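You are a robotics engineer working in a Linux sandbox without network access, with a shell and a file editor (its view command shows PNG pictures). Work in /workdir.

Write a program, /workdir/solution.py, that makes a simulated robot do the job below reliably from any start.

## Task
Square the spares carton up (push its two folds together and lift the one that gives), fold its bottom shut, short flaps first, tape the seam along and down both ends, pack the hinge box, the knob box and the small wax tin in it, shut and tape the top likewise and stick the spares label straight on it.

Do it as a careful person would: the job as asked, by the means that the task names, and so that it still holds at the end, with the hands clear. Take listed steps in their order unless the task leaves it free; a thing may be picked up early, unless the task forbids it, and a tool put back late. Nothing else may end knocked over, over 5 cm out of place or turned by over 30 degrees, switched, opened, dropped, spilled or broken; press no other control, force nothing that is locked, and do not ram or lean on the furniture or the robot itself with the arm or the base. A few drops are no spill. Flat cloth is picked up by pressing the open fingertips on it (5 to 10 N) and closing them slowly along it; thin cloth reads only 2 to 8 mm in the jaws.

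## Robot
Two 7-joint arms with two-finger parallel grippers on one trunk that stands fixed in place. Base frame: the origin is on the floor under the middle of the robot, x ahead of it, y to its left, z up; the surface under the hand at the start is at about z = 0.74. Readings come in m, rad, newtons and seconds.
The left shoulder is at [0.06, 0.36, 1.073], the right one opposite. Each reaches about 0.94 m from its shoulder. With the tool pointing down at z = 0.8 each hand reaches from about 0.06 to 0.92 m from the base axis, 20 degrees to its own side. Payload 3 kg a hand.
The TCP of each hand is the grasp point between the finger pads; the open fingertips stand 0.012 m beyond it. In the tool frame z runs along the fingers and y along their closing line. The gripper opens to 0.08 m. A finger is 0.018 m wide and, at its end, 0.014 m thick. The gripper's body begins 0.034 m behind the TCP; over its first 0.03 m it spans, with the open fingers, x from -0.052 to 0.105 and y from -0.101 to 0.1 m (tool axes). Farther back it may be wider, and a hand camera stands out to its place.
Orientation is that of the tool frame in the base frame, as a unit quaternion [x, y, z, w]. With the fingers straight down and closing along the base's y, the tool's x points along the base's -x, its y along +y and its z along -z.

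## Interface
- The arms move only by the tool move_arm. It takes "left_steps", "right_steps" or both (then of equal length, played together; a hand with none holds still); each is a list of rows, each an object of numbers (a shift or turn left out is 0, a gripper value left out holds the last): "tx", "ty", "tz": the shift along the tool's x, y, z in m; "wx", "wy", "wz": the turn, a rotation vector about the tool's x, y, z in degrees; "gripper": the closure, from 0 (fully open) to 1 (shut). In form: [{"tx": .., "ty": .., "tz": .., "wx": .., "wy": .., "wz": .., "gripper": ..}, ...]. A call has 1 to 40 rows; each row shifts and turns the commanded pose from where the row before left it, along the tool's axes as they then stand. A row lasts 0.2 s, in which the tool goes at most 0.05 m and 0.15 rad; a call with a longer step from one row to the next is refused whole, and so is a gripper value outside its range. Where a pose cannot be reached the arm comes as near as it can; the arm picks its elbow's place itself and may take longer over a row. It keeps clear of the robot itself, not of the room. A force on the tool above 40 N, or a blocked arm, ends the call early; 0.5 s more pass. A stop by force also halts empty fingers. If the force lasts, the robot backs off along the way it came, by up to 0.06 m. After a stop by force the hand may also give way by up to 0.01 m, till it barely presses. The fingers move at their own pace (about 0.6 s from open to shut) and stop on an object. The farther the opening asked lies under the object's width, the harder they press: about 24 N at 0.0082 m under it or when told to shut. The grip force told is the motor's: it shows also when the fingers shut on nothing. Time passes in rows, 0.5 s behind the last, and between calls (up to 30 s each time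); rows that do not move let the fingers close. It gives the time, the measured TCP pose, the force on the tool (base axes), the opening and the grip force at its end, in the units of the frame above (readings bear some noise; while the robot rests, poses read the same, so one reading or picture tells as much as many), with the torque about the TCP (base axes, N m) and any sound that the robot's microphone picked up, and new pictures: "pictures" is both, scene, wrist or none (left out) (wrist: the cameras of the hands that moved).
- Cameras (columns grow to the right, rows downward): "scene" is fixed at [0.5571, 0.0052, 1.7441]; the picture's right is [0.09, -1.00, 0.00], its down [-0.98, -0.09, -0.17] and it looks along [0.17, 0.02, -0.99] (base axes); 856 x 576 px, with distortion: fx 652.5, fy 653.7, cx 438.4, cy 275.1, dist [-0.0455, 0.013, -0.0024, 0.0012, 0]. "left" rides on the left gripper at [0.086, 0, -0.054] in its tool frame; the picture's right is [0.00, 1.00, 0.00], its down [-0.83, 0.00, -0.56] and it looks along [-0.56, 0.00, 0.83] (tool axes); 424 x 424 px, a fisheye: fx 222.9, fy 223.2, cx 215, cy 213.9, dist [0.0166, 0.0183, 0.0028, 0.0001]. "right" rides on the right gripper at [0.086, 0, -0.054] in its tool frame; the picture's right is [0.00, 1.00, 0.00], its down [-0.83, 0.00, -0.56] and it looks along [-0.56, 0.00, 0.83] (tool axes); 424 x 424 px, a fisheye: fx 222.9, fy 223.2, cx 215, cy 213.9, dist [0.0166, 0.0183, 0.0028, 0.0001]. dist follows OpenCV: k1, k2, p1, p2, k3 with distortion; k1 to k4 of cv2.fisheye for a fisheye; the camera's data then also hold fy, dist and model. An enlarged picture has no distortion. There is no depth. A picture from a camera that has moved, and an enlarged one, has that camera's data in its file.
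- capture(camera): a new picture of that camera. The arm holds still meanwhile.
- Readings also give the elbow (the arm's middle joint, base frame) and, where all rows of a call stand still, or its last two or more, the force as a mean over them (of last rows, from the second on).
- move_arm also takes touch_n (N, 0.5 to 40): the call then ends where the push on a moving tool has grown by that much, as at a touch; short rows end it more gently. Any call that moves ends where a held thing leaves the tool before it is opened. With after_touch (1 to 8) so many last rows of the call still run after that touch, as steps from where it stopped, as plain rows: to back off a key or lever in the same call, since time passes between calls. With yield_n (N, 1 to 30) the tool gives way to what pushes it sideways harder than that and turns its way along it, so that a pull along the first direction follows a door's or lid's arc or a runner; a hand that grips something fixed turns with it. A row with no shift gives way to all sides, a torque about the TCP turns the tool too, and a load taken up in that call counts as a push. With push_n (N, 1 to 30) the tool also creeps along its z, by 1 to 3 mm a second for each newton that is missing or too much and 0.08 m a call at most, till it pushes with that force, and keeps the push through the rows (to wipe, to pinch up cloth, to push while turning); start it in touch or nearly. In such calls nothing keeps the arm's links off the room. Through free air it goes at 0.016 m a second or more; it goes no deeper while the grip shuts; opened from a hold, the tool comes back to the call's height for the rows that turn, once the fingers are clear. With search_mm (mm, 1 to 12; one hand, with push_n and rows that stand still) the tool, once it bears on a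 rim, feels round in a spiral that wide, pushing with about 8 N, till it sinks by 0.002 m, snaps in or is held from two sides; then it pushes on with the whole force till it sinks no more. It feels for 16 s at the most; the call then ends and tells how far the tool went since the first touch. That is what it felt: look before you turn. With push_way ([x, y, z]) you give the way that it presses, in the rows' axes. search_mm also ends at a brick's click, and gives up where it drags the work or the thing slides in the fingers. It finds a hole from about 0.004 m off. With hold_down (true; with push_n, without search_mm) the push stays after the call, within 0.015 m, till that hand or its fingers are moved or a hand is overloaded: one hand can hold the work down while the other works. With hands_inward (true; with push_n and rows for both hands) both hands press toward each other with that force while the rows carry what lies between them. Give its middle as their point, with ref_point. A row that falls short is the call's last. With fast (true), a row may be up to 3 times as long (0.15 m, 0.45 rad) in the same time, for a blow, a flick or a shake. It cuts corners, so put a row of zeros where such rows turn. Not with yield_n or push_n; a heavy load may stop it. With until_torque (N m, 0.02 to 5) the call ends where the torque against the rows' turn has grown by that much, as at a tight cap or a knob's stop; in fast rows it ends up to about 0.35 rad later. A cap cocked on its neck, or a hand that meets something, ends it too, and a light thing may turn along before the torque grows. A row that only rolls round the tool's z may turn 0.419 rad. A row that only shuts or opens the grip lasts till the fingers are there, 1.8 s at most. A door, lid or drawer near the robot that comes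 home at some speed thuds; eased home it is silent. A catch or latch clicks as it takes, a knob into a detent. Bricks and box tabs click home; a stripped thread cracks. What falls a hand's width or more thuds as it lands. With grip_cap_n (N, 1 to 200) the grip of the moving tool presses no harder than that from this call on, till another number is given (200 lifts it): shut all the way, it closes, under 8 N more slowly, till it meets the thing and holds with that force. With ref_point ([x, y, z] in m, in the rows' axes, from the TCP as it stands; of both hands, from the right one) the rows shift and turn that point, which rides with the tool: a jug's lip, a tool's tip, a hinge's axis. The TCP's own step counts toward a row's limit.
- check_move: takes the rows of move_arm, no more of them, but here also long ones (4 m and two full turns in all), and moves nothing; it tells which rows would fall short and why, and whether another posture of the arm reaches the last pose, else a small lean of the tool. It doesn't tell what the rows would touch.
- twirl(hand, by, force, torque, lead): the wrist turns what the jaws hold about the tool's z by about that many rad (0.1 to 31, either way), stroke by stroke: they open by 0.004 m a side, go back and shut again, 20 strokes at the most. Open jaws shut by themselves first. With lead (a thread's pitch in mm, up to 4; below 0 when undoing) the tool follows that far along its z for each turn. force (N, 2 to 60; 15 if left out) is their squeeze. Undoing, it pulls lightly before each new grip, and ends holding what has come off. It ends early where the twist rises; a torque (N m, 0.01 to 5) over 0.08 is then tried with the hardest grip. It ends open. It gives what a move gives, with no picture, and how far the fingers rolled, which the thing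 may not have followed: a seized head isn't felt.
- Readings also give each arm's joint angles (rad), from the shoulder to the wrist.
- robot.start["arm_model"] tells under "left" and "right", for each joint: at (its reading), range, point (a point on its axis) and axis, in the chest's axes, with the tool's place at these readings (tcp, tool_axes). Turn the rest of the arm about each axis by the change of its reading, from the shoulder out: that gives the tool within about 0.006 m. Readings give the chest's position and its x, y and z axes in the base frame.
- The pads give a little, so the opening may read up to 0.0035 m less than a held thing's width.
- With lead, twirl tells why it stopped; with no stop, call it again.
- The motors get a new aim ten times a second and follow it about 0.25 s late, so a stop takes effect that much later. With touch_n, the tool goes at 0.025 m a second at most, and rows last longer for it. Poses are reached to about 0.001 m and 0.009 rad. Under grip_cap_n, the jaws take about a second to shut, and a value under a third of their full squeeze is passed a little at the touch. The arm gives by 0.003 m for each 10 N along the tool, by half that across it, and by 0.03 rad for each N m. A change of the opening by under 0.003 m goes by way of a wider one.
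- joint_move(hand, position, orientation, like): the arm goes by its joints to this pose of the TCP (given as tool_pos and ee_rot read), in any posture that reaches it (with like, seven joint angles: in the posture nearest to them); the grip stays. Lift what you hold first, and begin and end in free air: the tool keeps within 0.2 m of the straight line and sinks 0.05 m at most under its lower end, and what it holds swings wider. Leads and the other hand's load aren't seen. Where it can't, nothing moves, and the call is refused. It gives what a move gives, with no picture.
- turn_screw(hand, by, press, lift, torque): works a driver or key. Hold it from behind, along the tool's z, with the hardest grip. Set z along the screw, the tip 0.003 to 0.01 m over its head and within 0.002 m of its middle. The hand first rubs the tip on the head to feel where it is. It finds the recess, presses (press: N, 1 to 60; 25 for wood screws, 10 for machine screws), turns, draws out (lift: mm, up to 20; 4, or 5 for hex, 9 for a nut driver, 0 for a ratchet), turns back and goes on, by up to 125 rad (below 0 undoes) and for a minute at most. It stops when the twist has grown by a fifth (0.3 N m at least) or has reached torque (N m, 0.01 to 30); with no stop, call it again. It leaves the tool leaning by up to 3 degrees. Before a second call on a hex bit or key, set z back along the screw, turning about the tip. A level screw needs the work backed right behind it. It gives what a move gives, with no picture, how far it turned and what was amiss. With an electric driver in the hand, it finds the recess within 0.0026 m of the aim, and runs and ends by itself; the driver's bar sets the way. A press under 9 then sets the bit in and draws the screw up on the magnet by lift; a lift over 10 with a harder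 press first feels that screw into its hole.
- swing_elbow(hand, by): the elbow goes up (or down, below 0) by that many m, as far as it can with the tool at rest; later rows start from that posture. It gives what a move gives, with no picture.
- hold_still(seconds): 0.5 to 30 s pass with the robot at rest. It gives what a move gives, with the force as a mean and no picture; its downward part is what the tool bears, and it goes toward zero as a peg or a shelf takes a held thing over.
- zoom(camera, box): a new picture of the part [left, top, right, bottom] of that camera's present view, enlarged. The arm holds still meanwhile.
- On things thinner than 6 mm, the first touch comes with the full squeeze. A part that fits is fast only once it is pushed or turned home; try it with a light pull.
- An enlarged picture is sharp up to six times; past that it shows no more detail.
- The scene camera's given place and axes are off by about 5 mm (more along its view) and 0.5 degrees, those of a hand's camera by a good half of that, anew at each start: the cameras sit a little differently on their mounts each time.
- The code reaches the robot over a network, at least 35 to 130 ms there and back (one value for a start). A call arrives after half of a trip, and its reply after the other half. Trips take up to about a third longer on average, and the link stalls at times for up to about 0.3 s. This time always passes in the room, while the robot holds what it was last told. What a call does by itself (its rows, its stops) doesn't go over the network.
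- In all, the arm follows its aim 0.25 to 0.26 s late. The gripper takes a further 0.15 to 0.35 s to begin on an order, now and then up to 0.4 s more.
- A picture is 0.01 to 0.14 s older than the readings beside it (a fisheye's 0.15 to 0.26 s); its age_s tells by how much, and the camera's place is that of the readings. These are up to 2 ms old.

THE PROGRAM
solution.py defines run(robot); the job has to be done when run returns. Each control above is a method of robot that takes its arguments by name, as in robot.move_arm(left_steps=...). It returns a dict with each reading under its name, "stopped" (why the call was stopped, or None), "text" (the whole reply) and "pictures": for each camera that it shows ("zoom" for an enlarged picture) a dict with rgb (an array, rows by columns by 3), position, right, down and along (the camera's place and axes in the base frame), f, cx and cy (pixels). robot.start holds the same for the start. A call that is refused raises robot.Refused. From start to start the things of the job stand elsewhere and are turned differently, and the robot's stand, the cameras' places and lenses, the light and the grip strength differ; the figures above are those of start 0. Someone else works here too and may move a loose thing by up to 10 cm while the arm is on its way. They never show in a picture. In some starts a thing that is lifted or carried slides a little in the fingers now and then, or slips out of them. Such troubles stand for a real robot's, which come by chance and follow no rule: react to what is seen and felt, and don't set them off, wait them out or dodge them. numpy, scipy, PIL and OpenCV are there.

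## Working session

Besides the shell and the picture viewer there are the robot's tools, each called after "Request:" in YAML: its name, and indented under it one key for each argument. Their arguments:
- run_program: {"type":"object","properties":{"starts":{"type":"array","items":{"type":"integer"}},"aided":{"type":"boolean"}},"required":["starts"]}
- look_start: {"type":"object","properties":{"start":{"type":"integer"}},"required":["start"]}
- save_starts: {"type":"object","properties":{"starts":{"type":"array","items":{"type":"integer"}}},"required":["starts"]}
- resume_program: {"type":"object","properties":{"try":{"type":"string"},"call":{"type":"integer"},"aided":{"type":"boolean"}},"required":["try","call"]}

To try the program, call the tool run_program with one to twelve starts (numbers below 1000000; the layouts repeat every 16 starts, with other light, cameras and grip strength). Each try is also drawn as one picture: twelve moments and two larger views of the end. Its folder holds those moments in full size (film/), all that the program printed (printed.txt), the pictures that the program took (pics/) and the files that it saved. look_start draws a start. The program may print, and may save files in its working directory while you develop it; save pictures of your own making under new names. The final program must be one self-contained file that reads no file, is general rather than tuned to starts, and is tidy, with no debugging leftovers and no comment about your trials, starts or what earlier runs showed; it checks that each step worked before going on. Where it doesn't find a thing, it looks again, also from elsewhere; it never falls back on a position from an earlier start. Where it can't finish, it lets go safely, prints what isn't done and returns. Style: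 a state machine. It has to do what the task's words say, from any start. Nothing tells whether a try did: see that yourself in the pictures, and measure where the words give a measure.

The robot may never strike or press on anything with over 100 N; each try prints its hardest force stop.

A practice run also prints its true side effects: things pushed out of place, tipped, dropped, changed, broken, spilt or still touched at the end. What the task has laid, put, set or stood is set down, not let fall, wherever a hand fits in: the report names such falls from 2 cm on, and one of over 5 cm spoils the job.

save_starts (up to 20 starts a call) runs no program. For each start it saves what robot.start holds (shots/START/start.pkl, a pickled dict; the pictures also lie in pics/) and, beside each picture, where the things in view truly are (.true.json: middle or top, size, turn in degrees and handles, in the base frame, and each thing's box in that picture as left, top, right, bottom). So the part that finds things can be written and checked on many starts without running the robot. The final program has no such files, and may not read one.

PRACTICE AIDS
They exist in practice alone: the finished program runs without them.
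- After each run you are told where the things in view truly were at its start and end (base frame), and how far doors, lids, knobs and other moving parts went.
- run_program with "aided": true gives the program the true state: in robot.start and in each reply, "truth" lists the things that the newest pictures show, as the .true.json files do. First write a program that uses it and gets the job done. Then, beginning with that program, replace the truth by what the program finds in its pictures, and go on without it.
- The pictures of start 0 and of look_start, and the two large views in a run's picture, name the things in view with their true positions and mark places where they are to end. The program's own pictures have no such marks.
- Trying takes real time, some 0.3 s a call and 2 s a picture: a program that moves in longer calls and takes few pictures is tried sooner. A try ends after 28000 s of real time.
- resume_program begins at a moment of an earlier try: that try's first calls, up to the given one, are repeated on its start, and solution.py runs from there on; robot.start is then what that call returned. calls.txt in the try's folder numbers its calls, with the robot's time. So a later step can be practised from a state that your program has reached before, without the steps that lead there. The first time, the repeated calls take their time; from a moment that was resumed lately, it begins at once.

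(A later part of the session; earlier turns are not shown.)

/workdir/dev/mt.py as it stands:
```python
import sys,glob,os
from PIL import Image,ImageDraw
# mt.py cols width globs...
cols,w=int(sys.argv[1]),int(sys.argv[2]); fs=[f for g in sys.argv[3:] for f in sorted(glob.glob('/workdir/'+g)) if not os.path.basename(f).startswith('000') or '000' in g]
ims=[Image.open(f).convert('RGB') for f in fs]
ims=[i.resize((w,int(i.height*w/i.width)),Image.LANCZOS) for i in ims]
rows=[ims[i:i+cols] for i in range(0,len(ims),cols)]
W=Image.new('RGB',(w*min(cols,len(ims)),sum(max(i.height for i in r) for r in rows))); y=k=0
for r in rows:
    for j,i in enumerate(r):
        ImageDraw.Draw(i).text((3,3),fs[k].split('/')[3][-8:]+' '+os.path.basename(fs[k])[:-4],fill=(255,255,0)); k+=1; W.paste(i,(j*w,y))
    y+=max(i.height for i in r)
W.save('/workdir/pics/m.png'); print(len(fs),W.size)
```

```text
truly, at the start (base frame, m): spares carton middle [0.691, 0.095, 0.742], turned -83.0 degrees; hinge box middle [0.897, 0.145, 0.755], turned -113.0 degrees; spares carton inside top [0.647, 0.089, 0.823], turned -83.0 degrees; knob box middle [0.699, 0.306, 0.758], turned 179.0 degrees; small wax tin middle [0.914, 0.37, 0.757], turned 154.0 degrees; spares label middle [0.84, -0.263, 0.815], turned -113.0 degrees; spares carton back bottom flap middle [0.62, -0.076, 0.751], turned to 0.0 degrees (shut 90.0, open 0.0); spares carton back wall middle [0.711, -0.064, 0.751], turned to 178.0 degrees (shut 90.0, open 0.0); red tape gun middle [0.65, -0.374, 0.769], turned 78.0 degrees; spares carton left bottom flap middle [0.601, 0.113, 0.748], turned to 0.0 degrees (shut 90.0, open 0.0); spares carton front bottom flap middle [0.6, 0.083, 0.742], turned to 0.0 degrees (shut 90.0, open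 0.0); spares carton back top flap middle [0.802, -0.053, 0.751], turned to 0.0 degrees (shut 90.0, open 0.0); spares carton left wall middle [0.687, 0.124, 0.748], turned to 2.0 degrees (shut 90.0, open 0.0); label feeder middle [0.864, -0.273, 0.777], turned -113.0 degrees
truly, at the end (base frame, m): spares carton middle [0.643, -0.085, 0.792], turned -180.0 degrees; spares label middle [0.643, -0.045, 0.845], turned -90.0 degrees; red tape gun middle [0.649, -0.365, 0.769], turned 80.0 degrees; spares carton front top flap middle [0.643, -0.044, 0.843], turned to 90.2 degrees (shut 90.0, open 0.0); spares carton right top flap middle [0.569, -0.002, 0.839], turned to 89.9 degrees (shut 90.0, open 0.0); spares carton left top flap middle [0.711, -0.005, 0.839], turned to 89.9 degrees (shut 90.0, open 0.0); spares carton right wall middle [0.528, -0.003, 0.792], turned to 87.6 degrees (shut 90.0, open 0.0); spares carton back top flap middle [0.636, 0.038, 0.843], turned to 90.1 degrees (shut 90.0, open 0.0); spares carton back wall middle [0.636, 0.078, 0.792], turned to 92.4 degrees (shut 90.0, open 0.0)
truly, parts that move: spares carton back bottom flap turns from 90 (shut) to 0 (open) degrees: 0 at the start, -61.8 to 90.3 on the way, 90 at the end; spares carton back wall turns from 90 (shut) to 0 (open) degrees: 178 at the start, 45 to 178 on the way, 92.4 at the end; spares carton left bottom flap turns from 90 (shut) to 0 (open) degrees: 0 at the start, 0 to 128.5 on the way, 89.7 at the end; spares carton front bottom flap turns from 90 (shut) to 0 (open) degrees: 0 at the start, -10.1 to 90.3 on the way, 90 at the end; spares carton back top flap turns from 90 (shut) to 0 (open) degrees: 0 at the start, -61.4 to 90.3 on the way, 90.1 at the end; spares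 carton left wall turns from 90 (shut) to 0 (open) degrees: 2 at the start, 2 to 135 on the way, 87.6 at the end; spares carton left top flap turns from 90 (shut) to 0 (open) degrees: 0 at the start, -1.4 to 125.5 on the way, 89.9 at the end; spares carton front top flap turns from 90 (shut) to 0 (open) degrees: 0 at the start, -10.4 to 90.3 on the way, 90.2 at the end
The carton is packed, shut and labelled.

start 256: the program ran to its end; ended at 948 s after 390 calls; force stops 0; side effects: none; picture: runs/058_start256/film.png
truly, at the start (base frame, m): hinge box middle [0.613, 0.335, 0.755], turned 121.0 degrees; spares carton inside top [0.677, 0.153, 0.823], turned -107.0 degrees; knob box middle [0.754, 0.341, 0.758], turned 162.0 degrees; small wax tin middle [0.837, -0.102, 0.757], turned 72.0 degrees; spares label middle [0.828, -0.288, 0.815], turned -80.0 degrees; spares carton left bottom flap middle [0.645, 0.195, 0.748], turned to 0.0 degrees (shut 90.0, open 0.0); spares carton front bottom flap middle [0.632, 0.167, 0.742], turned to 0.0 degrees (shut 90.0, open 0.0); spares carton right bottom flap middle [0.582, -0.016, 0.745], turned to -0.0 degrees (shut 90.0, open 0.0); red tape gun middle [0.639, -0.333, 0.769], turned 92.0 degrees; spares carton back bottom flap middle [0.586, 0.014, 0.751], turned to 0.0 degrees (shut 90.0, open 0.0); spares carton right wall middle [0.665, -0.042, 0.745], turned to 2.0 degrees (shut 90.0, open 0.0); spares carton left wall middle [0.728, 0.169, 0.748], turned to 2.0 degrees (shut 90.0, open 0.0); spares carton back wall middle [0.674, -0.013, 0.751], turned to 178.0 degrees (shut 90.0, open 0.0); spares carton right top flap middle [0.749, -0.066, 0.745], turned to -0.0 degrees (shut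 90.0, open 0.0); spares carton back top flap middle [0.761, -0.039, 0.751], turned to 0.0 degrees (shut 90.0, open 0.0); spares carton left top flap middle [0.812, 0.144, 0.748], turned to 0.0 degrees (shut 90.0, open 0.0)
truly, at the end (base frame, m): spares carton middle [0.643, -0.041, 0.792], turned -180.0 degrees; spares label middle [0.637, 0.002, 0.845], turned -90.0 degrees; red tape gun middle [0.637, -0.325, 0.769], turned 94.0 degrees; spares carton front top flap middle [0.643, 0.0, 0.843], turned to 90.2 degrees (shut 90.0, open 0.0); spares carton right top flap middle [0.569, 0.043, 0.839], turned to 89.9 degrees (shut 90.0, open 0.0); spares carton left top flap middle [0.712, 0.04, 0.839], turned to 89.9 degrees (shut 90.0, open 0.0); spares carton right wall middle [0.529, 0.041, 0.792], turned to 88.1 degrees (shut 90.0, open 0.0); spares carton back top flap middle [0.638, 0.082, 0.843], turned to 90.1 degrees (shut 90.0, open 0.0); spares carton back wall middle [0.638, 0.123, 0.792], turned to 91.9 degrees (shut 90.0, open 0.0); label feeder middle [0.853, -0.284, 0.777], turned -80.0 degrees
truly, parts that move: spares carton left bottom flap turns from 90 (shut) to 0 (open) degrees: 0 at the start, 0 to 125 on the way, 89.7 at the end; spares carton front bottom flap turns from 90 (shut) to 0 (open) degrees: 0 at the start, -9.9 to 90.3 on the way, 90 at the end; spares carton right bottom flap turns from 90 (shut) to 0 (open) degrees: -0 at the start, -0 to 125.6 on the way, 89.7 at the end; spares carton back bottom flap turns from 90 (shut) to 0 (open) degrees: 0 at the start, -63.2 to 90.3 on the way, 90 at the end; spares carton right wall turns from 90 (shut) to 0 (open) degrees: 2 at the start, 2 to 135 on the way, 88.1 at the end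; spares carton left wall turns from 90 (shut) to 0 (open) degrees: 2 at the start, 2 to 135 on the way, 88.1 at the end; spares carton back wall turns from 90 (shut) to 0 (open) degrees: 178 at the start, 45 to 178 on the way, 91.9 at the end; spares carton right top flap turns from 90 (shut) to 0 (open) degrees: -0 at the start, -0 to 128.6 on the way, 89.9 at the end
The carton is packed, shut and labelled.

start 288: the program ran to its end; ended at 935 s after 385 calls; force stops 0; side effects: none; picture: runs/058_start288/film.png
truly, at the start (base frame, m): hinge box middle [0.613, 0.335, 0.755], turned 121.0 degrees; spares carton inside top [0.677, 0.153, 0.823], turned -107.0 degrees; knob box middle [0.754, 0.341, 0.758], turned 162.0 degrees; small wax tin middle [0.837, -0.102, 0.757], turned 72.0 degrees; spares label middle [0.828, -0.288, 0.815], turned -80.0 degrees; spares carton left bottom flap middle [0.645, 0.195, 0.748], turned to 0.0 degrees (shut 90.0, open 0.0); spares carton front bottom flap middle [0.632, 0.167, 0.742], turned to 0.0 degrees (shut 90.0, open 0.0); spares carton left wall middle [0.728, 0.169, 0.748], turned to 2.0 degrees (shut 90.0, open 0.0); spares carton back bottom flap middle [0.586, 0.014, 0.751], turned to 0.0 degrees (shut 90.0, open 0.0); spares carton left top flap middle [0.812, 0.144, 0.748], turned to 0.0 degrees (shut 90.0, open 0.0)
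truly, at the end (base frame, m): spares carton middle [0.64, -0.036, 0.792], turned -179.0 degrees; spares label middle [0.643, 0.004, 0.845], turned -89.0 degrees; red tape gun middle [0.635, -0.321, 0.769], turned 94.0 degrees; spares carton front top flap middle [0.64, 0.005, 0.843], turned to 90.2 degrees (shut 90.0, open 0.0); spares carton right top flap middle [0.568, 0.045, 0.839], turned to 89.9 degrees (shut 90.0, open 0.0); spares carton left top flap middle [0.71, 0.047, 0.839], turned to 89.9 degrees (shut 90.0, open 0.0); spares carton right wall middle [0.527, 0.045, 0.792], turned to 89.7 degrees (shut 90.0, open 0.0); spares carton back top flap middle [0.638, 0.087, 0.843], turned to 90.0 degrees (shut 90.0, open 0.0); spares carton back wall middle [0.638, 0.128, 0.792], turned to 90.3 degrees (shut 90.0, open 0.0); label feeder middle [0.854, -0.284, 0.777], turned -80.0 degrees
truly, parts that move: spares carton left bottom flap turns from 90 (shut) to 0 (open) degrees: 0 at the start, 0 to 127.8 on the way, 89.7 at the end; spares carton front bottom flap turns from 90 (shut) to 0 (open) degrees: 0 at the start, -9.2 to 90.3 on the way, 90 at the end; spares carton left wall turns from 90 (shut) to 0 (open) degrees: 2 at the start, 2 to 135 on the way, 89.7 at the end; spares carton back bottom flap turns from 90 (shut) to 0 (open) degrees: 0 at the start, -63.7 to 90.3 on the way, 90 at the end; spares carton left top flap turns from 90 (shut) to 0 (open) degrees: 0 at the start, -1.4 to 127.7 on the way, 89.9 at the end; spares carton right wall turns from 90 (shut) to 0 (open) degrees: 2 at the start, 2 to 135 on the way, 89.7 at the end; spares carton back top flap turns from 90 (shut) to 0 (open) degrees: 0 at the start, -58.4 to 90.3 on the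 way, 90 at the end; spares carton back wall turns from 90 (shut) to 0 (open) degrees: 178 at the start, 45 to 178 on the way, 90.3 at the end
The carton is packed, shut and labelled.

start 294: the program ran to its end; ended at 985 s after 400 calls; force stops 0; side effects: none; picture: runs/058_start294/film.png
truly, at the start (base frame, m): spares carton middle [0.724, 0.052, 0.742], turned -103.0 degrees; hinge box middle [0.748, 0.357, 0.755], turned 94.0 degrees; spares carton inside top [0.681, 0.062, 0.823], turned -103.0 degrees; knob box middle [0.737, 0.23, 0.758], turned -12.0 degrees; small wax tin middle [0.896, 0.216, 0.757], turned 48.0 degrees; spares label middle [0.913, -0.335, 0.815], turned -75.0 degrees; spares carton back wall middle [0.687, -0.104, 0.751], turned to 178.0 degrees (shut 90.0, open 0.0); spares carton back bottom flap middle [0.598, -0.083, 0.751], turned to 0.0 degrees (shut 90.0, open 0.0); spares carton right bottom flap middle [0.595, -0.113, 0.745], turned to -0.0 degrees (shut 90.0, open 0.0); spares carton back top flap middle [0.776, -0.125, 0.751], turned to 0.0 degrees (shut 90.0, open 0.0); spares carton front bottom flap middle [0.636, 0.073, 0.742], turned to 0.0 degrees (shut 90.0, open 0.0); spares carton left wall middle [0.731, 0.081, 0.748], turned to 2.0 degrees (shut 90.0, open 0.0); red tape gun middle [0.748, -0.384, 0.769], turned 82.0 degrees; spares carton front top flap middle [0.813, 0.03, 0.742], turned to 0.0 degrees (shut 90.0, open 0.0); spares carton left bottom flap middle [0.646, 0.101, 0.748], turned to 0.0 degrees (shut 90.0, open 0.0); spares carton left top flap middle [0.816, 0.06, 0.748], turned to 0.0 degrees (shut 90.0, open 0.0)
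truly, at the end (base frame, m): spares carton middle [0.641, -0.082, 0.792], turned 180.0 degrees; spares label middle [0.643, -0.038, 0.845], turned -90.0 degrees; spares carton front top flap middle [0.641, -0.041, 0.843], turned to 90.2 degrees (shut 90.0, open 0.0); red tape gun middle [0.748, -0.376, 0.769], turned 84.0 degrees; spares carton right top flap middle [0.567, 0.002, 0.839], turned to 89.9 degrees (shut 90.0, open 0.0); spares carton left top flap middle [0.709, -0.002, 0.839], turned to 89.9 degrees (shut 90.0, open 0.0); spares carton back top flap middle [0.635, 0.041, 0.843], turned to 90.0 degrees (shut 90.0, open 0.0); spares carton right wall middle [0.526, 0.0, 0.792], turned to 87.6 degrees (shut 90.0, open 0.0); spares carton back wall middle [0.635, 0.082, 0.792], turned to 92.4 degrees (shut 90.0, open 0.0)
truly, parts that move: spares carton back wall turns from 90 (shut) to 0 (open) degrees: 178 at the start, 45 to 178 on the way, 92.4 at the end; spares carton back bottom flap turns from 90 (shut) to 0 (open) degrees: 0 at the start, -62.8 to 90.3 on the way, 90 at the end; spares carton right bottom flap turns from 90 (shut) to 0 (open) degrees: -0 at the start, -0.1 to 124.5 on the way, 89.7 at the end; spares carton back top flap turns from 90 (shut) to 0 (open) degrees: 0 at the start, -62.4 to 90.3 on the way, 90 at the end; spares carton front bottom flap turns from 90 (shut) to 0 (open) degrees: 0 at the start, -9.5 to 90.3 on the way, 90 at the end; spares carton left wall turns from 90 (shut) to 0 (open) degrees: 2 at the start, 2 to 135 on the way, 87.6 at the end; spares carton front top flap turns from 90 (shut) to 0 (open) degrees: 0 at the start, -10.3 to 90.3 on the way, 90.2 at the end; spares carton left bottom flap turns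 from 90 (shut) to 0 (open) degrees: 0 at the start, 0 to 125.9 on the way, 89.7 at the end
pack: the arm stopped in row 7 (left hand): the held thing left the tool; the commanded pose is now the measured one
pack: the arm stopped in row 7 (left hand): the held thing left the tool; the commanded pose is now the measured one
The carton is packed, shut and labelled.

start 295: the program ran to its end; ended at 858 s after 344 calls; force stops 0; side effects: none; picture: runs/058_start295/film.png
truly, at the start (base frame, m): spares carton middle [0.674, 0.093, 0.742], turned -84.0 degrees; hinge box middle [0.602, 0.423, 0.755], turned -70.0 degrees; spares carton inside top [0.629, 0.088, 0.823], turned -84.0 degrees; knob box middle [0.7, 0.307, 0.758], turned -149.0 degrees; small wax tin middle [0.777, 0.436, 0.757], turned -105.0 degrees; spares label middle [0.825, -0.278, 0.815], turned -61.0 degrees; spares carton back bottom flap middle [0.601, -0.076, 0.751], turned to 0.0 degrees (shut 90.0, open 0.0); spares carton front bottom flap middle [0.583, 0.083, 0.742], turned to 0.0 degrees (shut 90.0, open 0.0); spares carton left bottom flap middle [0.583, 0.113, 0.748], turned to 0.0 degrees (shut 90.0, open 0.0); spares carton back wall middle [0.692, -0.066, 0.751], turned to 178.0 degrees (shut 90.0, open 0.0); spares carton left wall middle [0.67, 0.123, 0.748], turned to 2.0 degrees (shut 90.0, open 0.0)
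truly, at the end (base frame, m): spares carton middle [0.647, -0.062, 0.792], turned 180.0 degrees; spares label middle [0.637, -0.024, 0.845], turned -90.0 degrees; red tape gun middle [0.612, -0.333, 0.769], turned 85.0 degrees; spares carton front top flap middle [0.647, -0.022, 0.843], turned to 90.2 degrees (shut 90.0, open 0.0); spares carton right top flap middle [0.572, 0.021, 0.839], turned to 89.9 degrees (shut 90.0, open 0.0); spares carton left top flap middle [0.715, 0.018, 0.839], turned to 89.9 degrees (shut 90.0, open 0.0); spares carton right wall middle [0.532, 0.019, 0.792], turned to 87.6 degrees (shut 90.0, open 0.0); spares carton back top flap middle [0.64, 0.06, 0.843], turned to 90.0 degrees (shut 90.0, open 0.0); spares carton back wall middle [0.64, 0.101, 0.792], turned to 92.4 degrees (shut 90.0, open 0.0); label feeder middle [0.847, -0.265, 0.777], turned -61.0 degrees
truly, parts that move: spares carton back bottom flap turns from 90 (shut) to 0 (open) degrees: 0 at the start, -62.7 to 90.3 on the way, 90 at the end; spares carton front bottom flap turns from 90 (shut) to 0 (open) degrees: 0 at the start, -9.2 to 90.3 on the way, 90 at the end; spares carton left bottom flap turns from 90 (shut) to 0 (open) degrees: 0 at the start, 0 to 126 on the way, 89.7 at the end; spares carton back wall turns from 90 (shut) to 0 (open) degrees: 178 at the start, 45 to 178 on the way, 92.4 at the end; spares carton left wall turns from 90 (shut) to 0 (open) degrees: 2 at the start, 2 to 135 on the way, 87.6 at the end; spares carton left top flap turns from 90 (shut) to 0 (open) degrees: 0 at the start, -1.4 to 127.6 on the way, 89.9 at the end; spares carton front top flap turns from 90 (shut) to 0 (open) degrees: 0 at the start, -8.2 to 90.3 on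 the way, 90.2 at the end; spares carton back top flap turns from 90 (shut) to 0 (open) degrees: 0 at the start, -62.3 to 90.3 on the way, 90 at the end
The carton is packed, shut and labelled.

start 296: the program ran to its end; ended at 881 s after 363 calls; force stops 0; side effects: none; picture: runs/058_start296/film.png
truly, at the start (base frame, m): spares carton middle [0.732, -0.072, 0.742], turned -94.0 degrees; hinge box middle [0.777, 0.135, 0.755], turned 109.0 degrees; spares carton inside top [0.688, -0.069, 0.823], turned -94.0 degrees; knob box middle [0.681, 0.134, 0.758], turned 74.0 degrees; small wax tin middle [0.581, 0.279, 0.757], turned 45.0 degrees; spares label middle [0.874, -0.389, 0.815], turned -94.0 degrees; spares carton back bottom flap middle [0.629, -0.225, 0.751], turned to 0.0 degrees (shut 90.0, open 0.0); spares carton back wall middle [0.72, -0.231, 0.751], turned to 178.0 degrees (shut 90.0, open 0.0); spares carton left bottom flap middle [0.647, -0.035, 0.748], turned to 0.0 degrees (shut 90.0, open 0.0); spares carton left wall middle [0.734, -0.042, 0.748], turned to 2.0 degrees (shut 90.0, open 0.0); spares carton front bottom flap middle [0.641, -0.065, 0.742], turned to 0.0 degrees (shut 90.0, open 0.0); spares carton back top flap middle [0.812, -0.238, 0.751], turned to 0.0 degrees (shut 90.0, open 0.0); red tape gun middle [0.707, -0.57, 0.769], turned 98.0 degrees; spares carton left top flap middle [0.822, -0.048, 0.748], turned to 0.0 degrees (shut 90.0, open 0.0); spares carton front top flap middle [0.823, -0.079, 0.742], turned to 0.0 degrees (shut 90.0, open 0.0)
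truly, at the end (base frame, m): spares carton middle [0.644, -0.131, 0.792], turned -180.0 degrees; spares label middle [0.647, -0.088, 0.845], turned -90.0 degrees; spares carton back top flap middle [0.637, -0.008, 0.843], turned to 90.1 degrees (shut 90.0, open 0.0); red tape gun middle [0.699, -0.571, 0.769], turned 100.0 degrees; spares carton front top flap middle [0.644, -0.09, 0.843], turned to 90.2 degrees (shut 90.0, open 0.0); spares carton back wall middle [0.637, 0.033, 0.792], turned to 92.4 degrees (shut 90.0, open 0.0); spares carton right top flap middle [0.569, -0.047, 0.839], turned to 89.9 degrees (shut 90.0, open 0.0)
truly, parts that move: spares carton back bottom flap turns from 90 (shut) to 0 (open) degrees: 0 at the start, -63 to 90.3 on the way, 90 at the end; spares carton back wall turns from 90 (shut) to 0 (open) degrees: 178 at the start, 45 to 178 on the way, 92.4 at the end; spares carton left bottom flap turns from 90 (shut) to 0 (open) degrees: 0 at the start, 0 to 126 on the way, 89.7 at the end; spares carton left wall turns from 90 (shut) to 0 (open) degrees: 2 at the start, 2 to 135 on the way, 87.6 at the end; spares carton front bottom flap turns from 90 (shut) to 0 (open) degrees: 0 at the start, -7.5 to 90.3 on the way, 90 at the end; spares carton back top flap turns from 90 (shut) to 0 (open) degrees: 0 at the start, -61.2 to 90.3 on the way, 90.1 at the end; spares carton left top flap turns from 90 (shut) to 0 (open) degrees: 0 at the start, -1.3 to 125.7 on the way, 89.9 at the end; spares carton front top flap turns from 90 (shut) to 0 (open) degrees: 0 at the start, -10.8 to 90.3 on the way, 90.2 at the end
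pack: the fingers came down on something by the knob box
The carton is packed, shut and labelled.

start 297: the program ran to its end; ended at 921 s after 387 calls; force stops 0; side effects: none; picture: runs/058_start297/film.png
truly, at the start (base frame, m): spares carton middle [0.7, 0.1, 0.742], turned -90.0 degrees; hinge box middle [0.903, 0.249, 0.755], turned -41.0 degrees; spares carton inside top [0.655, 0.1, 0.823], turned -90.0 degrees; knob box middle [0.549, 0.271, 0.758], turned -90.0 degrees; small wax tin middle [0.906, 0.088, 0.757], turned 51.0 degrees; spares label middle [0.815, -0.3, 0.815], turned -90.0 degrees; spares carton back bottom flap middle [0.609, -0.06, 0.751], turned to 0.0 degrees (shut 90.0, open 0.0); spares carton back wall middle [0.7, -0.06, 0.751], turned to 178.0 degrees (shut 90.0, open 0.0); spares carton left bottom flap middle [0.613, 0.13, 0.748], turned to 0.0 degrees (shut 90.0, open 0.0); spares carton back top flap middle [0.791, -0.06, 0.751], turned to 0.0 degrees (shut 90.0, open 0.0); spares carton front bottom flap middle [0.609, 0.1, 0.742], turned to 0.0 degrees (shut 90.0, open 0.0); spares carton left wall middle [0.7, 0.13, 0.748], turned to 2.0 degrees (shut 90.0, open 0.0); red tape gun middle [0.635, -0.366, 0.769], turned 82.0 degrees; label feeder middle [0.841, -0.3, 0.777], turned -90.0 degrees; spares carton left top flap middle [0.787, 0.13, 0.748], turned to 0.0 degrees (shut 90.0, open 0.0); spares carton front top flap middle [0.791, 0.1, 0.742], turned to 0.0 degrees (shut 90.0, open 0.0)
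truly, at the end (base frame, m): spares carton middle [0.641, -0.079, 0.792], turned -179.0 degrees; spares label middle [0.64, -0.037, 0.845], turned -89.0 degrees; red tape gun middle [0.632, -0.363, 0.769], turned 84.0 degrees; spares carton front top flap middle [0.64, -0.039, 0.843], turned to 90.2 degrees (shut 90.0, open 0.0); spares carton right top flap middle [0.565, 0.003, 0.839], turned to 89.9 degrees (shut 90.0, open 0.0); spares carton left top flap middle [0.708, 0.002, 0.839], turned to 89.9 degrees (shut 90.0, open 0.0); spares carton right wall middle [0.525, 0.001, 0.792], turned to 87.6 degrees (shut 90.0, open 0.0); spares carton back top flap middle [0.633, 0.043, 0.843], turned to 90.1 degrees (shut 90.0, open 0.0); spares carton back wall middle [0.632, 0.084, 0.792], turned to 92.4 degrees (shut 90.0, open 0.0); label feeder middle [0.841, -0.3, 0.777], turned -90.0 degrees
truly, parts that move: spares carton back bottom flap turns from 90 (shut) to 0 (open) degrees: 0 at the start, -63.2 to 90.3 on the way, 90 at the end; spares carton back wall turns from 90 (shut) to 0 (open) degrees: 178 at the start, 45 to 178 on the way, 92.4 at the end; spares carton left bottom flap turns from 90 (shut) to 0 (open) degrees: 0 at the start, 0 to 127.4 on the way, 89.7 at the end; spares carton back top flap turns from 90 (shut) to 0 (open) degrees: 0 at the start, -60 to 90.3 on the way, 90.1 at the end; spares carton front bottom flap turns from 90 (shut) to 0 (open) degrees: 0 at the start, -9.5 to 90.3 on the way, 90 at the end; spares carton left wall turns from 90 (shut) to 0 (open) degrees: 2 at the start, 2 to 135 on the way, 87.6 at the end; spares carton left top flap turns from 90 (shut) to 0 (open) degrees: 0 at the start, -1.5 to 126.5 on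 the way, 89.9 at the end; spares carton front top flap turns from 90 (shut) to 0 (open) degrees: 0 at the start, -9.8 to 90.3 on the way, 90.2 at the end
The carton is packed, shut and labelled.

start 298: the program ran to its end; ended at 1015 s after 421 calls; force stops 0; side effects: none; picture: runs/058_start298/film.png
truly, at the start (base frame, m): spares carton middle [0.746, -0.039, 0.742], turned -96.0 degrees; hinge box middle [0.821, 0.309, 0.755], turned -148.0 degrees; spares carton inside top [0.701, -0.034, 0.823], turned -96.0 degrees; knob box middle [0.654, 0.216, 0.758], turned -137.0 degrees; small wax tin middle [0.759, 0.197, 0.757], turned -66.0 degrees; spares label middle [0.786, -0.421, 0.815], turned -72.0 degrees; spares carton back bottom flap middle [0.637, -0.188, 0.751], turned to 0.0 degrees (shut 90.0, open 0.0); red tape gun middle [0.619, -0.496, 0.769], turned 79.0 degrees; spares carton back wall middle [0.728, -0.198, 0.751], turned to 178.0 degrees (shut 90.0, open 0.0); label feeder middle [0.81, -0.413, 0.777], turned -72.0 degrees; spares carton back top flap middle [0.819, -0.208, 0.751], turned to 0.0 degrees (shut 90.0, open 0.0); spares carton left bottom flap middle [0.662, 0.001, 0.748], turned to 0.0 degrees (shut 90.0, open 0.0); spares carton front bottom flap middle [0.655, -0.029, 0.742], turned to 0.0 degrees (shut 90.0, open 0.0); spares carton left wall middle [0.749, -0.009, 0.748], turned to 2.0 degrees (shut 90.0, open 0.0)
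truly, at the end (base frame, m): spares carton middle [0.645, -0.134, 0.792], turned 179.0 degrees; spares label middle [0.644, -0.094, 0.845], turned -90.0 degrees; red tape gun middle [0.619, -0.491, 0.769], turned 80.0 degrees; spares carton front top flap middle [0.645, -0.094, 0.843], turned to 90.2 degrees (shut 90.0, open 0.0); spares carton back top flap middle [0.64, -0.011, 0.843], turned to 90.0 degrees (shut 90.0, open 0.0); spares carton back wall middle [0.64, 0.029, 0.792], turned to 92.4 degrees (shut 90.0, open 0.0); label feeder middle [0.81, -0.413, 0.777], turned -72.0 degrees; spares carton right top flap middle [0.571, -0.05, 0.839], turned to 89.9 degrees (shut 90.0, open 0.0); spares carton left top flap middle [0.714, -0.055, 0.839], turned to 89.9 degrees (shut 90.0, open 0.0)
truly, parts that move: spares carton back bottom flap turns from 90 (shut) to 0 (open) degrees: 0 at the start, -61 to 90.3 on the way, 90 at the end; spares carton back wall turns from 90 (shut) to 0 (open) degrees: 178 at the start, 45 to 178 on the way, 92.4 at the end; spares carton back top flap turns from 90 (shut) to 0 (open) degrees: 0 at the start, -60.6 to 90.3 on the way, 90 at the end; spares carton left bottom flap turns from 90 (shut) to 0 (open) degrees: 0 at the start, 0 to 125.5 on the way, 89.7 at the end; spares carton front bottom flap turns from 90 (shut) to 0 (open) degrees: 0 at the start, -9.9 to 90.3 on the way, 90 at the end; spares carton left wall turns from 90 (shut) to 0 (open) degrees: 2 at the start, 2 to 135 on the way, 87.6 at the end; spares carton left top flap turns from 90 (shut) to 0 (open) degrees: 0 at the start, -1.4 to 126.9 on the way, 89.9 at the end; spares carton front top flap turns from 90 (shut) to 0 (open) degrees: 0 at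 the start, -11.1 to 90.3 on the way, 90.2 at the end
pack: the arm stopped in row 7 (left hand): the held thing left the tool; the commanded pose is now the measured one
pack: the arm stopped in row 7 (left hand): the held thing left the tool; the commanded pose is now the measured one
pack: the fingers came down on something by the knob box
The carton is packed, shut and labelled.

start 299: the program ran to its end; ended at 301 s after 139 calls; force stops 0; side effects: none; picture: runs/058_start299/film.png
truly, at the start (base frame, m): spares carton middle [0.7, 0.0, 0.742], turned -90.0 degrees; hinge box middle [0.707, 0.26, 0.755], turned 89.0 degrees; spares carton inside top [0.655, 0.0, 0.823], turned -90.0 degrees; knob box middle [0.576, 0.214, 0.758], turned -70.0 degrees; small wax tin middle [0.835, 0.223, 0.757], turned -30.0 degrees; spares label middle [0.815, -0.4, 0.815], turned -90.0 degrees; spares carton back bottom flap middle [0.609, -0.16, 0.751], turned to 0.0 degrees (shut 90.0, open 0.0); spares carton back wall middle [0.7, -0.16, 0.751], turned to 178.0 degrees (shut 90.0, open 0.0); spares carton front bottom flap middle [0.609, 0.0, 0.742], turned to 0.0 degrees (shut 90.0, open 0.0); spares carton left bottom flap middle [0.613, 0.03, 0.748], turned to 0.0 degrees (shut 90.0, open 0.0); spares carton back top flap middle [0.791, -0.16, 0.751], turned to 0.0 degrees (shut 90.0, open 0.0); spares carton left wall middle [0.7, 0.03, 0.748], turned to 2.0 degrees (shut 90.0, open 0.0); red tape gun middle [0.635, -0.466, 0.769], turned 82.0 degrees; spares carton front top flap middle [0.791, 0.0, 0.742], turned to 0.0 degrees (shut 90.0, open 0.0); spares carton left top flap middle [0.787, 0.03, 0.748], turned to 0.0 degrees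 (shut 90.0, open 0.0)
truly, at the end (base frame, m): spares carton middle [0.637, -0.132, 0.871], turned 0.0 degrees; hinge box middle [0.707, 0.26, 0.755], turned 89.0 degrees; spares carton inside top [0.637, -0.05, 0.916], turned 0.0 degrees; knob box middle [0.595, 0.255, 0.758], turned -66.0 degrees; small wax tin middle [0.835, 0.223, 0.757], turned -30.0 degrees; spares label middle [0.815, -0.4, 0.815], turned -90.0 degrees; spares carton front bottom flap middle [0.637, -0.099, 0.947], turned to 53.1 degrees (shut 90.0, open 0.0); spares carton back bottom flap middle [0.644, -0.001, 0.947], turned to 53.1 degrees (shut 90.0, open 0.0); spares carton right bottom flap middle [0.712, -0.049, 0.919], turned to 88.8 degrees (shut 90.0, open 0.0); spares carton left bottom flap middle [0.569, -0.051, 0.919], turned to 88.8 degrees (shut 90.0, open 0.0); spares carton back wall middle [0.644, 0.032, 0.871], turned to 92.3 degrees (shut 90.0, open 0.0); spares carton right wall middle [0.752, -0.05, 0.871], turned to 87.7 degrees (shut 90.0, open 0.0); spares carton left wall middle [0.529, -0.049, 0.871], turned to 87.7 degrees (shut 90.0, open 0.0); spares carton back top flap middle [0.644, 0.031, 0.78], turned to 1.1 degrees (shut 90.0, open 0.0); spares carton right top flap middle [0.752, -0.05, 0.784], turned to 0.9 degrees (shut 90.0, open 0.0); spares carton left top flap middle [0.528, -0.049, 0.784], turned to -0.7 degrees (shut 90.0, open 0.0)
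truly, parts that move: spares carton back bottom flap turns from 90 (shut) to 0 (open) degrees: 0 at the start, -61.5 to 90.3 on the way, 53.1 at the end; spares carton back wall turns from 90 (shut) to 0 (open) degrees: 178 at the start, 45 to 178 on the way, 92.3 at the end; spares carton front bottom flap turns from 90 (shut) to 0 (open) degrees: 0 at the start, -9.4 to 90.3 on the way, 53.1 at the end; spares carton left bottom flap turns from 90 (shut) to 0 (open) degrees: 0 at the start, 0 to 125.8 on the way, 88.8 at the end; spares carton back top flap turns from 90 (shut) to 0 (open) degrees: 0 at the start, 0 to 4.1 on the way, 1.1 at the end; spares carton left wall turns from 90 (shut) to 0 (open) degrees: 2 at the start, 2 to 135 on the way, 87.7 at the end; spares carton front top flap turns from 90 (shut) to 0 (open) degrees: 0 at the start, -0.7 to 2.9 on the way, 1.3 at the end; spares carton left top flap turns from 90 (shut) to 0 (open) degrees: 0 at the start, -0.7 to 0 on the way, -0.7 at the end
fetch_gun: the arm stopped in row 40 (right hand): the held thing left the tool; the commanded pose is now the measured one
take_stock: the tape gun is not to be seen
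take_stock: the tape gun is not to be seen
take_stock: the tape gun is not to be seen
take_stock: the tape gun is not to be seen
take_stock: the tape gun is not to be seen
Not done: tape the bottom, pack the carton, fold the top shut, tape the top, stick the label on.
```

```bash
cd /workdir; ls runs/058*/ends*; python3 dev/mt.py 3 500 runs/058_start{273,287,256}/ends_bottom.png runs/058_start{273,287,256}/ends_top.png runs/058_start{293,288}/ends*; python3 dev/fw.py '058*' | cut -c1-90
```

```text
runs/058_start256/ends_bottom.png
runs/058_start256/ends_top.png
runs/058_start273/ends_bottom.png
runs/058_start273/ends_top.png
runs/058_start287/ends_bottom.png
runs/058_start287/ends_top.png
runs/058_start288/ends_bottom.png
runs/058_start288/ends_top.png
runs/058_start293/ends_bottom.png
runs/058_start293/ends_top.png
runs/058_start294/ends_bottom.png
runs/058_start294/ends_top.png
runs/058_start295/ends_bottom.png
runs/058_start295/ends_top.png
runs/058_start298/ends_bottom.png
runs/058_start298/ends_top.png
10 (1500, 1000)
058 256 inv y0.04 yaw-1 g20 F1.8 3.8 r r M [-0.04 -0.68 -0.08] -18:(-2,2,-0.4) -1:(-1,-4,0
058 256 upr y0.04 yaw-0 g20 F1.2 3.8 r r M [ 0.02 -0.66  0.02] -18:(3,0,0.0) -1:(3,0,0.0) 
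058 273 inv y-0.05 yaw-2 g21 F0.4 3.1 r r M [-0.03 -0.56 -0.04] -18:(-3,4,-0.0) -1:(-3,-2,
058 273 upr y-0.05 yaw0 g21 F1.9 4.3 r r M [ 0.01 -0.54  0.06] -18:(2,-2,-0.1) -1:(2,-2,-0
058 285 inv y-0.05 yaw-0 g39 F0.4 6.1 r r M [-0.06 -0.98 -0.08] -18:(-2,2,0.1) -1:(-2,-5,0
058 287 inv y-0.06 yaw-0 g22 F0.1 3.5 r r M [-0.07 -0.57 -0.04] 24:(-2,3,0.4)
058 287 upr y-0.05 yaw1 g22 F0.2 3.4 r r M [ 0.04 -0.63  0.02] -18:(4,-2,-0.7) -1:(4,-2,-0
058 288 inv y0.05 yaw0 g22 F2.0 4.1 r r M [-0.04 -0.64 -0.08] -18:(-2,1,-0.1) -1:(-2,-5,0.
058 288 upr y0.05 yaw1 g22 F1.6 4.1 r r M [ 0.   -0.57  0.03] -18:(1,0,-0.1) -1:(1,0,-0.1)
058 293 inv y-0.01 yaw-1 g23 F-0.5 5.3 r r M [-0.1  -0.68 -0.06] -18:(-4,6,0.4) -1:(-5,-2,
058 293 upr y-0.00 yaw1 g23 F0.2 4.1 r r M [ 0.01 -0.7   0.04] -18:(2,0,-0.8) -1:(2,0,-0.8
058 294 inv y0.00 yaw1 g27 F1.3 5.1 r r M [-0.09 -0.79 -0.05] -18:(-3,2,-0.0) -1:(-3,-5,1.
058 294 upr y0.00 yaw1 g26 F2.3 5.0 r r M [ 0.05 -0.78  0.07] -18:(4,1,-0.7) -1:(4,1,-0.7)
058 295 inv y0.02 yaw-1 g23 F2.0 3.8 r r M [-0.07 -0.67 -0.02] -18:(-3,3,-0.4) -1:(-3,-4,0
058 295 upr y0.02 yaw-0 g23 F0.4 4.6 r r M [ 0.07 -0.66  0.04] -18:(3,1,0.2) -1:(3,1,0.2) 
058 296 inv y-0.05 yaw1 g45 F1.0 6.6 r r M [-0.06 -1.02 -0.05] -18:(-2,1,-0.8) -1:(-2,-4,0
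058 296 upr y-0.05 yaw1 g44 F1.9 6.7 r r M [-0.06 -0.85  0.04] -18:(4,-1,-0.6) -1:(4,-1,-0
058 297 inv y-0.00 yaw-0 g29 F1.5 6.5 r r M [-0.09 -0.9  -0.04] 24:(-1,-2,0.2)
058 297 upr y0.00 yaw1 g29 F1.8 5.1 r r M [ 0.06 -0.85  0.08] -18:(3,1,0.0) -1:(3,1,0.0) 2
058 298 inv y-0.05 yaw1 g25 F2.1 5.0 r r M [-0.04 -0.8  -0.07] -18:(-2,2,-0.6) -1:(-1,-1,0
058 298 upr y-0.05 yaw-0 g25 F0.7 4.7 r r M [ 0.   -0.78  0.11] -18:(3,1,0.2) -1:(3,1,0.2)
```

View /workdir/pics/m.png

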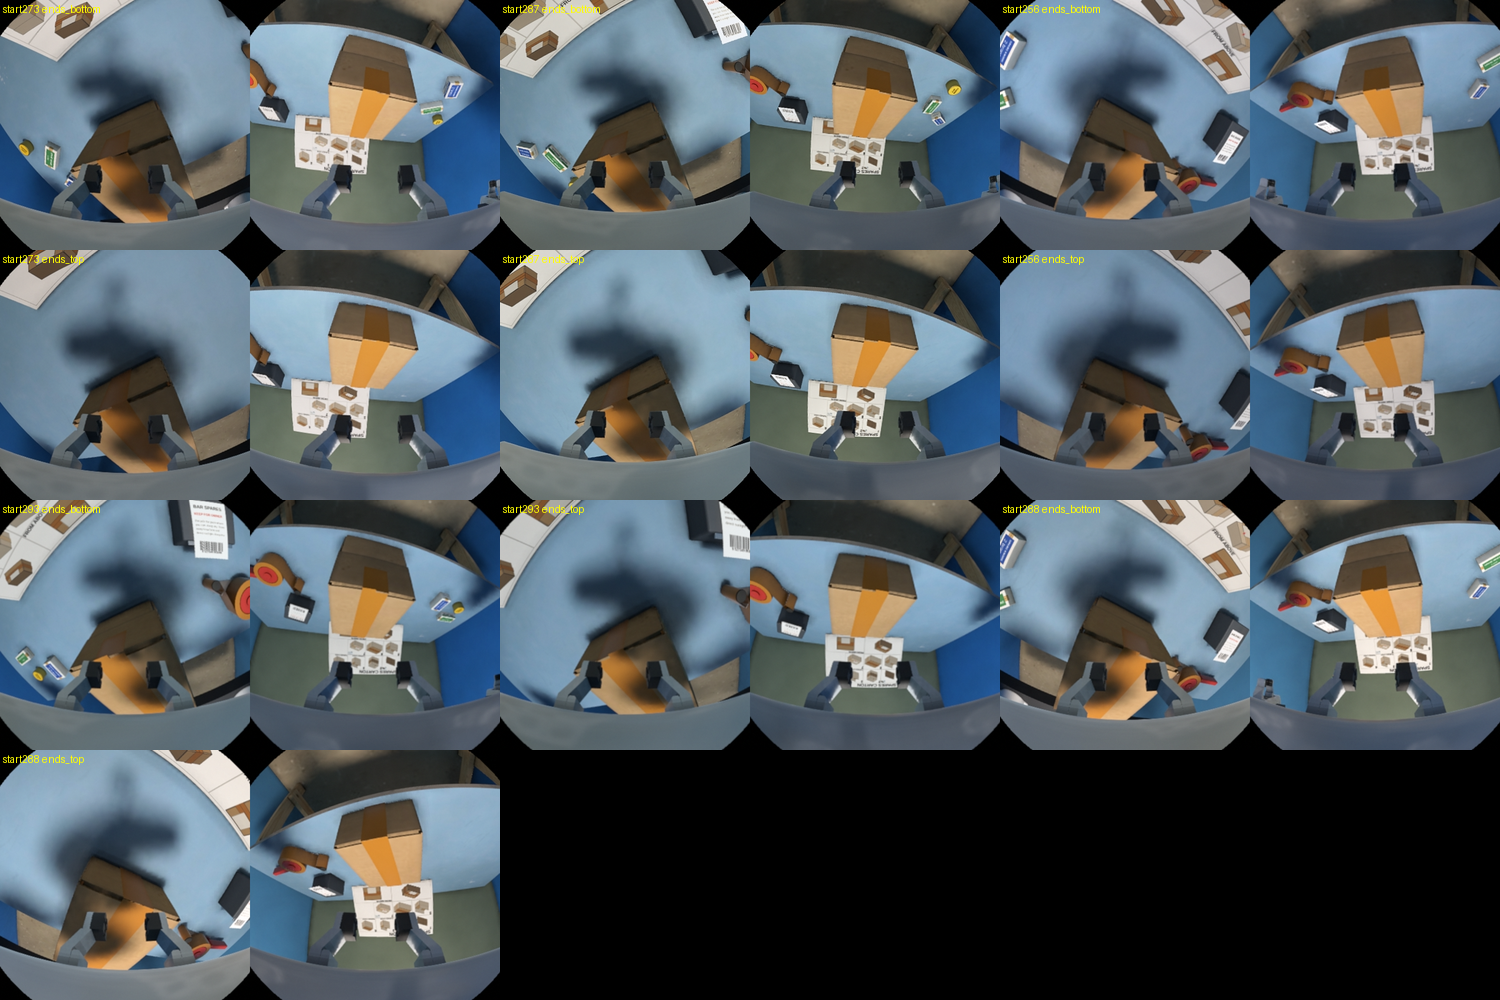

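```bash
cd /workdir; for s in 299 285 287; do echo == $s; grep -B9 -A8 "SETBACK fetch_gun" runs/058_start$s/log.txt | grep -v "fit " | sed 's/<logged:[0-9]*//; s/\[left_still.*//' | cut -c1-170; done; grep -A70 "SETBACK fetch_gun" runs/058_start285/log.txt | grep "fit red\|pick_up:\|SETB" | sed 's/<logged:[0-9]*//; s/\[left_still.*//' | cut -c1-170 | head -24
```

```text
== 299
STATE fetch_gun after call 90 t213 inverted
  91 t216 views:784<close_in:822<pick_up:891 R[ 0.645 -0.505  0.889] f[0.8 0.4 0.3] w80.1 
  92 t217 rest:236<views:785<close_in:822 R[ 0.645 -0.505  0.889] f[ 0.2 -0.1 -0.4] w80.1 
  93 t219 pick_up:893<fetch_gun:1358 R[ 0.647 -0.501  0.803] f[-0.1 -0.1 -1.1] w43.9 
  94 t221 pick_up:894<fetch_gun:1358 R[ 0.647 -0.501  0.77 ] f[0.8 0.7 0.4] w43.9 
  95 t223 grip:231<pick_up:896<fetch_gun:1358 R[ 0.648 -0.501  0.769] f[-0.2 -0.2 -0.4] w21.8 g21 
  96 t225 pick_up:901<fetch_gun:1358 R[ 0.647 -0.502  0.829] f[ 0.3  0.8 -3.3] w21.8 
  97 t234 fetch_gun:1360 R[ 0.72  -0.177  1.138] f[-0.7  1.5 -0.1] w0.0 HEARD thud STOP row 40 (right hand): the held thing left the tool; the commanded pose is now the m
SETBACK fetch_gun: Setback('the arm stopped in row 40 (right hand): the held thing left the tool; the commanded pose is now the measured one')
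  98 t235 let_go:761 R[ 0.721 -0.177  1.138] f[-0.2  0.1  0.6] w0.0 g14 
  99 t237 let_go:761 L[ 0.611 -0.049  1.06 ] f[ 0.2 -1.3 -0.7] w31.4
STATE take_stock after call 99 t237 inverted
  100 t241 views:784<table_views:792<find:809 L[0.607 0.259 1.128] f[-1.1  0.6 -0.2] w31.4 R[ 0.609 -0.26   1.128] f[0.  0.7 0.1] w0.0
  101 t242 rest:236<views:785<table_views:792 L[0.608 0.259 1.128] f[0.7 0.2 0.2] w31.4 R[ 0.609 -0.261  1.127] f[0.9 0.  0.1] w0.0
  102 t244 views:784<table_views:792<find:809 L[0.68  0.374 1.128] f[ 0.1 -0.7  0.1] w31.4 R[ 0.679 -0.372  1.127] f[-0.3  0.2 -0.4] w0.0
  103 t245 rest:236<views:785<table_views:792 L[0.68  0.374 1.127] f[ 0.9  0.3 -0.1] w31.4 R[ 0.679 -0.372  1.127] f[ 0.2 -0.3  0. ] w0.0
  104 t248 views:784<table_views:792<find:809 L[0.669 0.13  1.128] f[-0.5 -0.1  0.4] w31.4 R[ 0.67  -0.13   1.125] f[-0.9 -0.4  0. ] w0.0
== 285
STATE fetch_gun after call 270 t667 upright
  271 t671 views:784<close_in:822<pick_up:891 R[ 0.676 -0.519  0.889] f[-0.3  0.  -0.5] w80.3 
  272 t672 rest:236<views:785<close_in:822 R[ 0.676 -0.519  0.889] f[ 0.2  0.5 -0.5] w80.3 
  273 t674 pick_up:893<fetch_gun:1358 R[ 0.678 -0.518  0.804] f[0.6 1.  0.6] w44.1 
  274 t676 pick_up:894<fetch_gun:1358 R[ 0.676 -0.519  0.769] f[-0.5  0.8  0.5] w44.1 
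  275 t678 grip:231<pick_up:896<fetch_gun:1358 R[ 0.676 -0.519  0.769] f[0.6 1.1 3.2] w21.7 g39 
  276 t680 pick_up:901<fetch_gun:1358 R[ 0.676 -0.519  0.829] f[ 0.3 -0.3 -3.7] w21.7 
  277 t682 fetch_gun:1360 R[ 0.661 -0.499  0.982] f[-0.3 -0.2  1. ] w0.0 HEARD thud STOP row 10 (right hand): the held thing left the tool; the commanded pose is now the 
SETBACK fetch_gun: Setback('the arm stopped in row 10 (right hand): the held thing left the tool; the commanded pose is now the measured one')
  278 t684 let_go:761 R[ 0.661 -0.499  1.07 ] f[ 0.5 -0.5  0. ] w0.0 
  279 t688 let_go:761 L[ 0.61  -0.05   1.061] f[-0.5 -0.2  0.2] w30.9
STATE take_stock after call 279 t688 upright
  280 t691 views:784<table_views:792<find:809 L[0.607 0.26  1.127] f[-1.7 -0.7 -0.7] w30.9 R[ 0.61  -0.261  1.127] f[-0.5 -0.4  0.4] w0.0
  281 t692 rest:236<views:785<table_views:792 L[0.607 0.26  1.127] f[ 0.6 -0.7  0.4] w30.9 R[ 0.61  -0.261  1.127] f[ 0.6 -0.5  0.4] w0.0
STATE return_gun after call 281 t692 upright
== 287
  114 t273 push:261<hold_down:1280<hold_shut:1273 L[ 0.613 -0.055  0.938] f[-2.2  0.1 17.8] w30.1 
STATE fetch_gun after call 114 t273 inverted
  115 t277 views:784<close_in:822<pick_up:891 R[ 0.757 -0.545  0.889] f[-1.2  0.   0.8] w79.8 
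  116 t278 rest:236<views:785<close_in:822 R[ 0.757 -0.546  0.889] f[0.  0.8 0.5] w79.8 
  117 t280 pick_up:893<fetch_gun:1358 R[ 0.751 -0.548  0.806] f[-0.7  0.1 -0.2] w43.7 
  118 t282 pick_up:894<fetch_gun:1358 R[ 0.748 -0.548  0.768] f[ 0.3 -0.4  0.1] w43.7 
  119 t284 grip:231<pick_up:896<fetch_gun:1358 R[ 0.747 -0.549  0.769] f[0.3 1.8 2.2] w21.9 g22 
  120 t286 pick_up:901<fetch_gun:1358 R[ 0.748 -0.548  0.829] f[-0.9 -0.3  0.7] w0.0 
SETBACK fetch_gun: Setback('the tape gun slipped out')
  121 t286 let_go:761 R[ 0.748 -0.548  0.829] f[ 0.6  0.9 -0.1] w0.0 STOP row 2 (right hand): the held thing left the tool; the commanded pose is now the measured  
  122 t289 let_go:761 L[ 0.616 -0.053  1.06 ] f[-0.1  0.4 -0.4] w31.2
STATE take_stock after call 122 t289 inverted
  123 t294 views:784<table_views:792<find:809 L[0.606 0.257 1.129] f[ 0.3 -0.1  0.4] w31.2 R[ 0.61  -0.26   1.127] f[-0.5 -0.3 -0.1] w0.0
  124 t295 rest:236<views:785<table_views:792 L[0.606 0.257 1.129] f[-0.2 -0.2 -0.3] w31.2 R[ 0.61  -0.26   1.127] f[ 0.9 -0.3  0.6] w0.0
STATE return_gun after call 124 t295 inverted
  125 t298 stand_by:1029<return_gun:1349 L[0.551 0.282 1.101] f[0.4 0.1 0.9] w31.2 R[ 0.55  -0.38   1.101] f[0.2 0.8 0.2] w0.0
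SETBACK fetch_gun: Setback('the arm stopped in row 10 (right hand): the held thing left the tool; the commanded pose is now the measured one')
    fit red [  0.736  -0.46  133.49    0.74 ] score 0.94 from [  0.734  -0.457 130.   ]
    fit red [  0.885  -0.573 312.61    0.74 ] score 0.52 from [  0.872  -0.569 310.   ]
  284 t700 views:784<close_in:822<pick_up:891 R[ 0.774 -0.476  0.903] f[-0.2 -0.3 -0.9] w79.5
    fit red [  0.731  -0.459 133.539   0.74 ] score 0.83 from [  0.736  -0.46  133.49 ]
  286 t703 pick_up:893<return_gun:1350 R[ 0.77  -0.476  0.827] f[-1.6 -0.7 14.4] w43.2
  287 t704 pick_up:894<return_gun:1350 R[ 0.77  -0.475  0.827] f[ 0.9 -0.5  4. ] w43.6 TOUCH 2 (
SETBACK return_gun: Setback('the fingers came down on something by the tape gun')
    fit red [  0.736  -0.461 133.454   0.74 ] score 0.94 from [  0.731  -0.459 133.539]
  293 t721 views:784<close_in:822<pick_up:891 R[ 0.773 -0.477  0.902] f[ 0.8  0.2 -0.3] w79.5
    fit red [  0.731  -0.459 133.411   0.74 ] score 0.83 from [  0.736  -0.461 133.454]
  295 t724 pick_up:893<return_gun:1350 R[ 0.768 -0.474  0.827] f[-6.6  0.6 15.5] w42.8
  296 t725 pick_up:894<return_gun:1350 R[ 0.768 -0.474  0.827] f[-0.3 -1.2  2.8] w43.5 TOUCH 2 (
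SETBACK return_gun: Setback('the fingers came down on something by the tape gun')
    fit red [  0.736  -0.46  133.417   0.74 ] score 0.92 from [  0.731  -0.459 133.411]
  303 t743 views:784<close_in:822<pick_up:891 R[ 0.772 -0.475  0.904] f[-1.3  0.8  0.5] w79.6
    fit red [  0.732  -0.459 133.47    0.74 ] score 0.76 from [  0.736  -0.46  133.417]
  305 t746 pick_up:893<return_gun:1350 R[ 0.768 -0.475  0.827] f[-0.7  0.2  1.1] w43.6 STOP row 6 (right hand): the force on the tool passed its limit at 40 N (the readin
SETBACK return_gun: Setback('the arm stopped in row 6 (right hand): the force on the tool passed its limit at 40 N (the readings are from after the stop); the commanded p
    fit red [  0.736  -0.46  133.431   0.74 ] score 0.94 from [  0.732  -0.459 133.47 ]
  311 t763 views:784<close_in:822<pick_up:891 R[ 0.772 -0.475  0.903] f[1.1 0.3 0.9] w79.6
    fit red [  0.732  -0.459 133.458   0.74 ] score 0.78 from [  0.736  -0.46  133.431]
  313 t766 pick_up:893<return_gun:1350 R[ 0.77  -0.475  0.827] f[-6.7  0.5 15.9] w43.2
  314 t767 pick_up:894<return_gun:1350 R[ 0.77  -0.474  0.827] f[-1.3  1.1  3.3] w43.5 TOUCH 2 (
```

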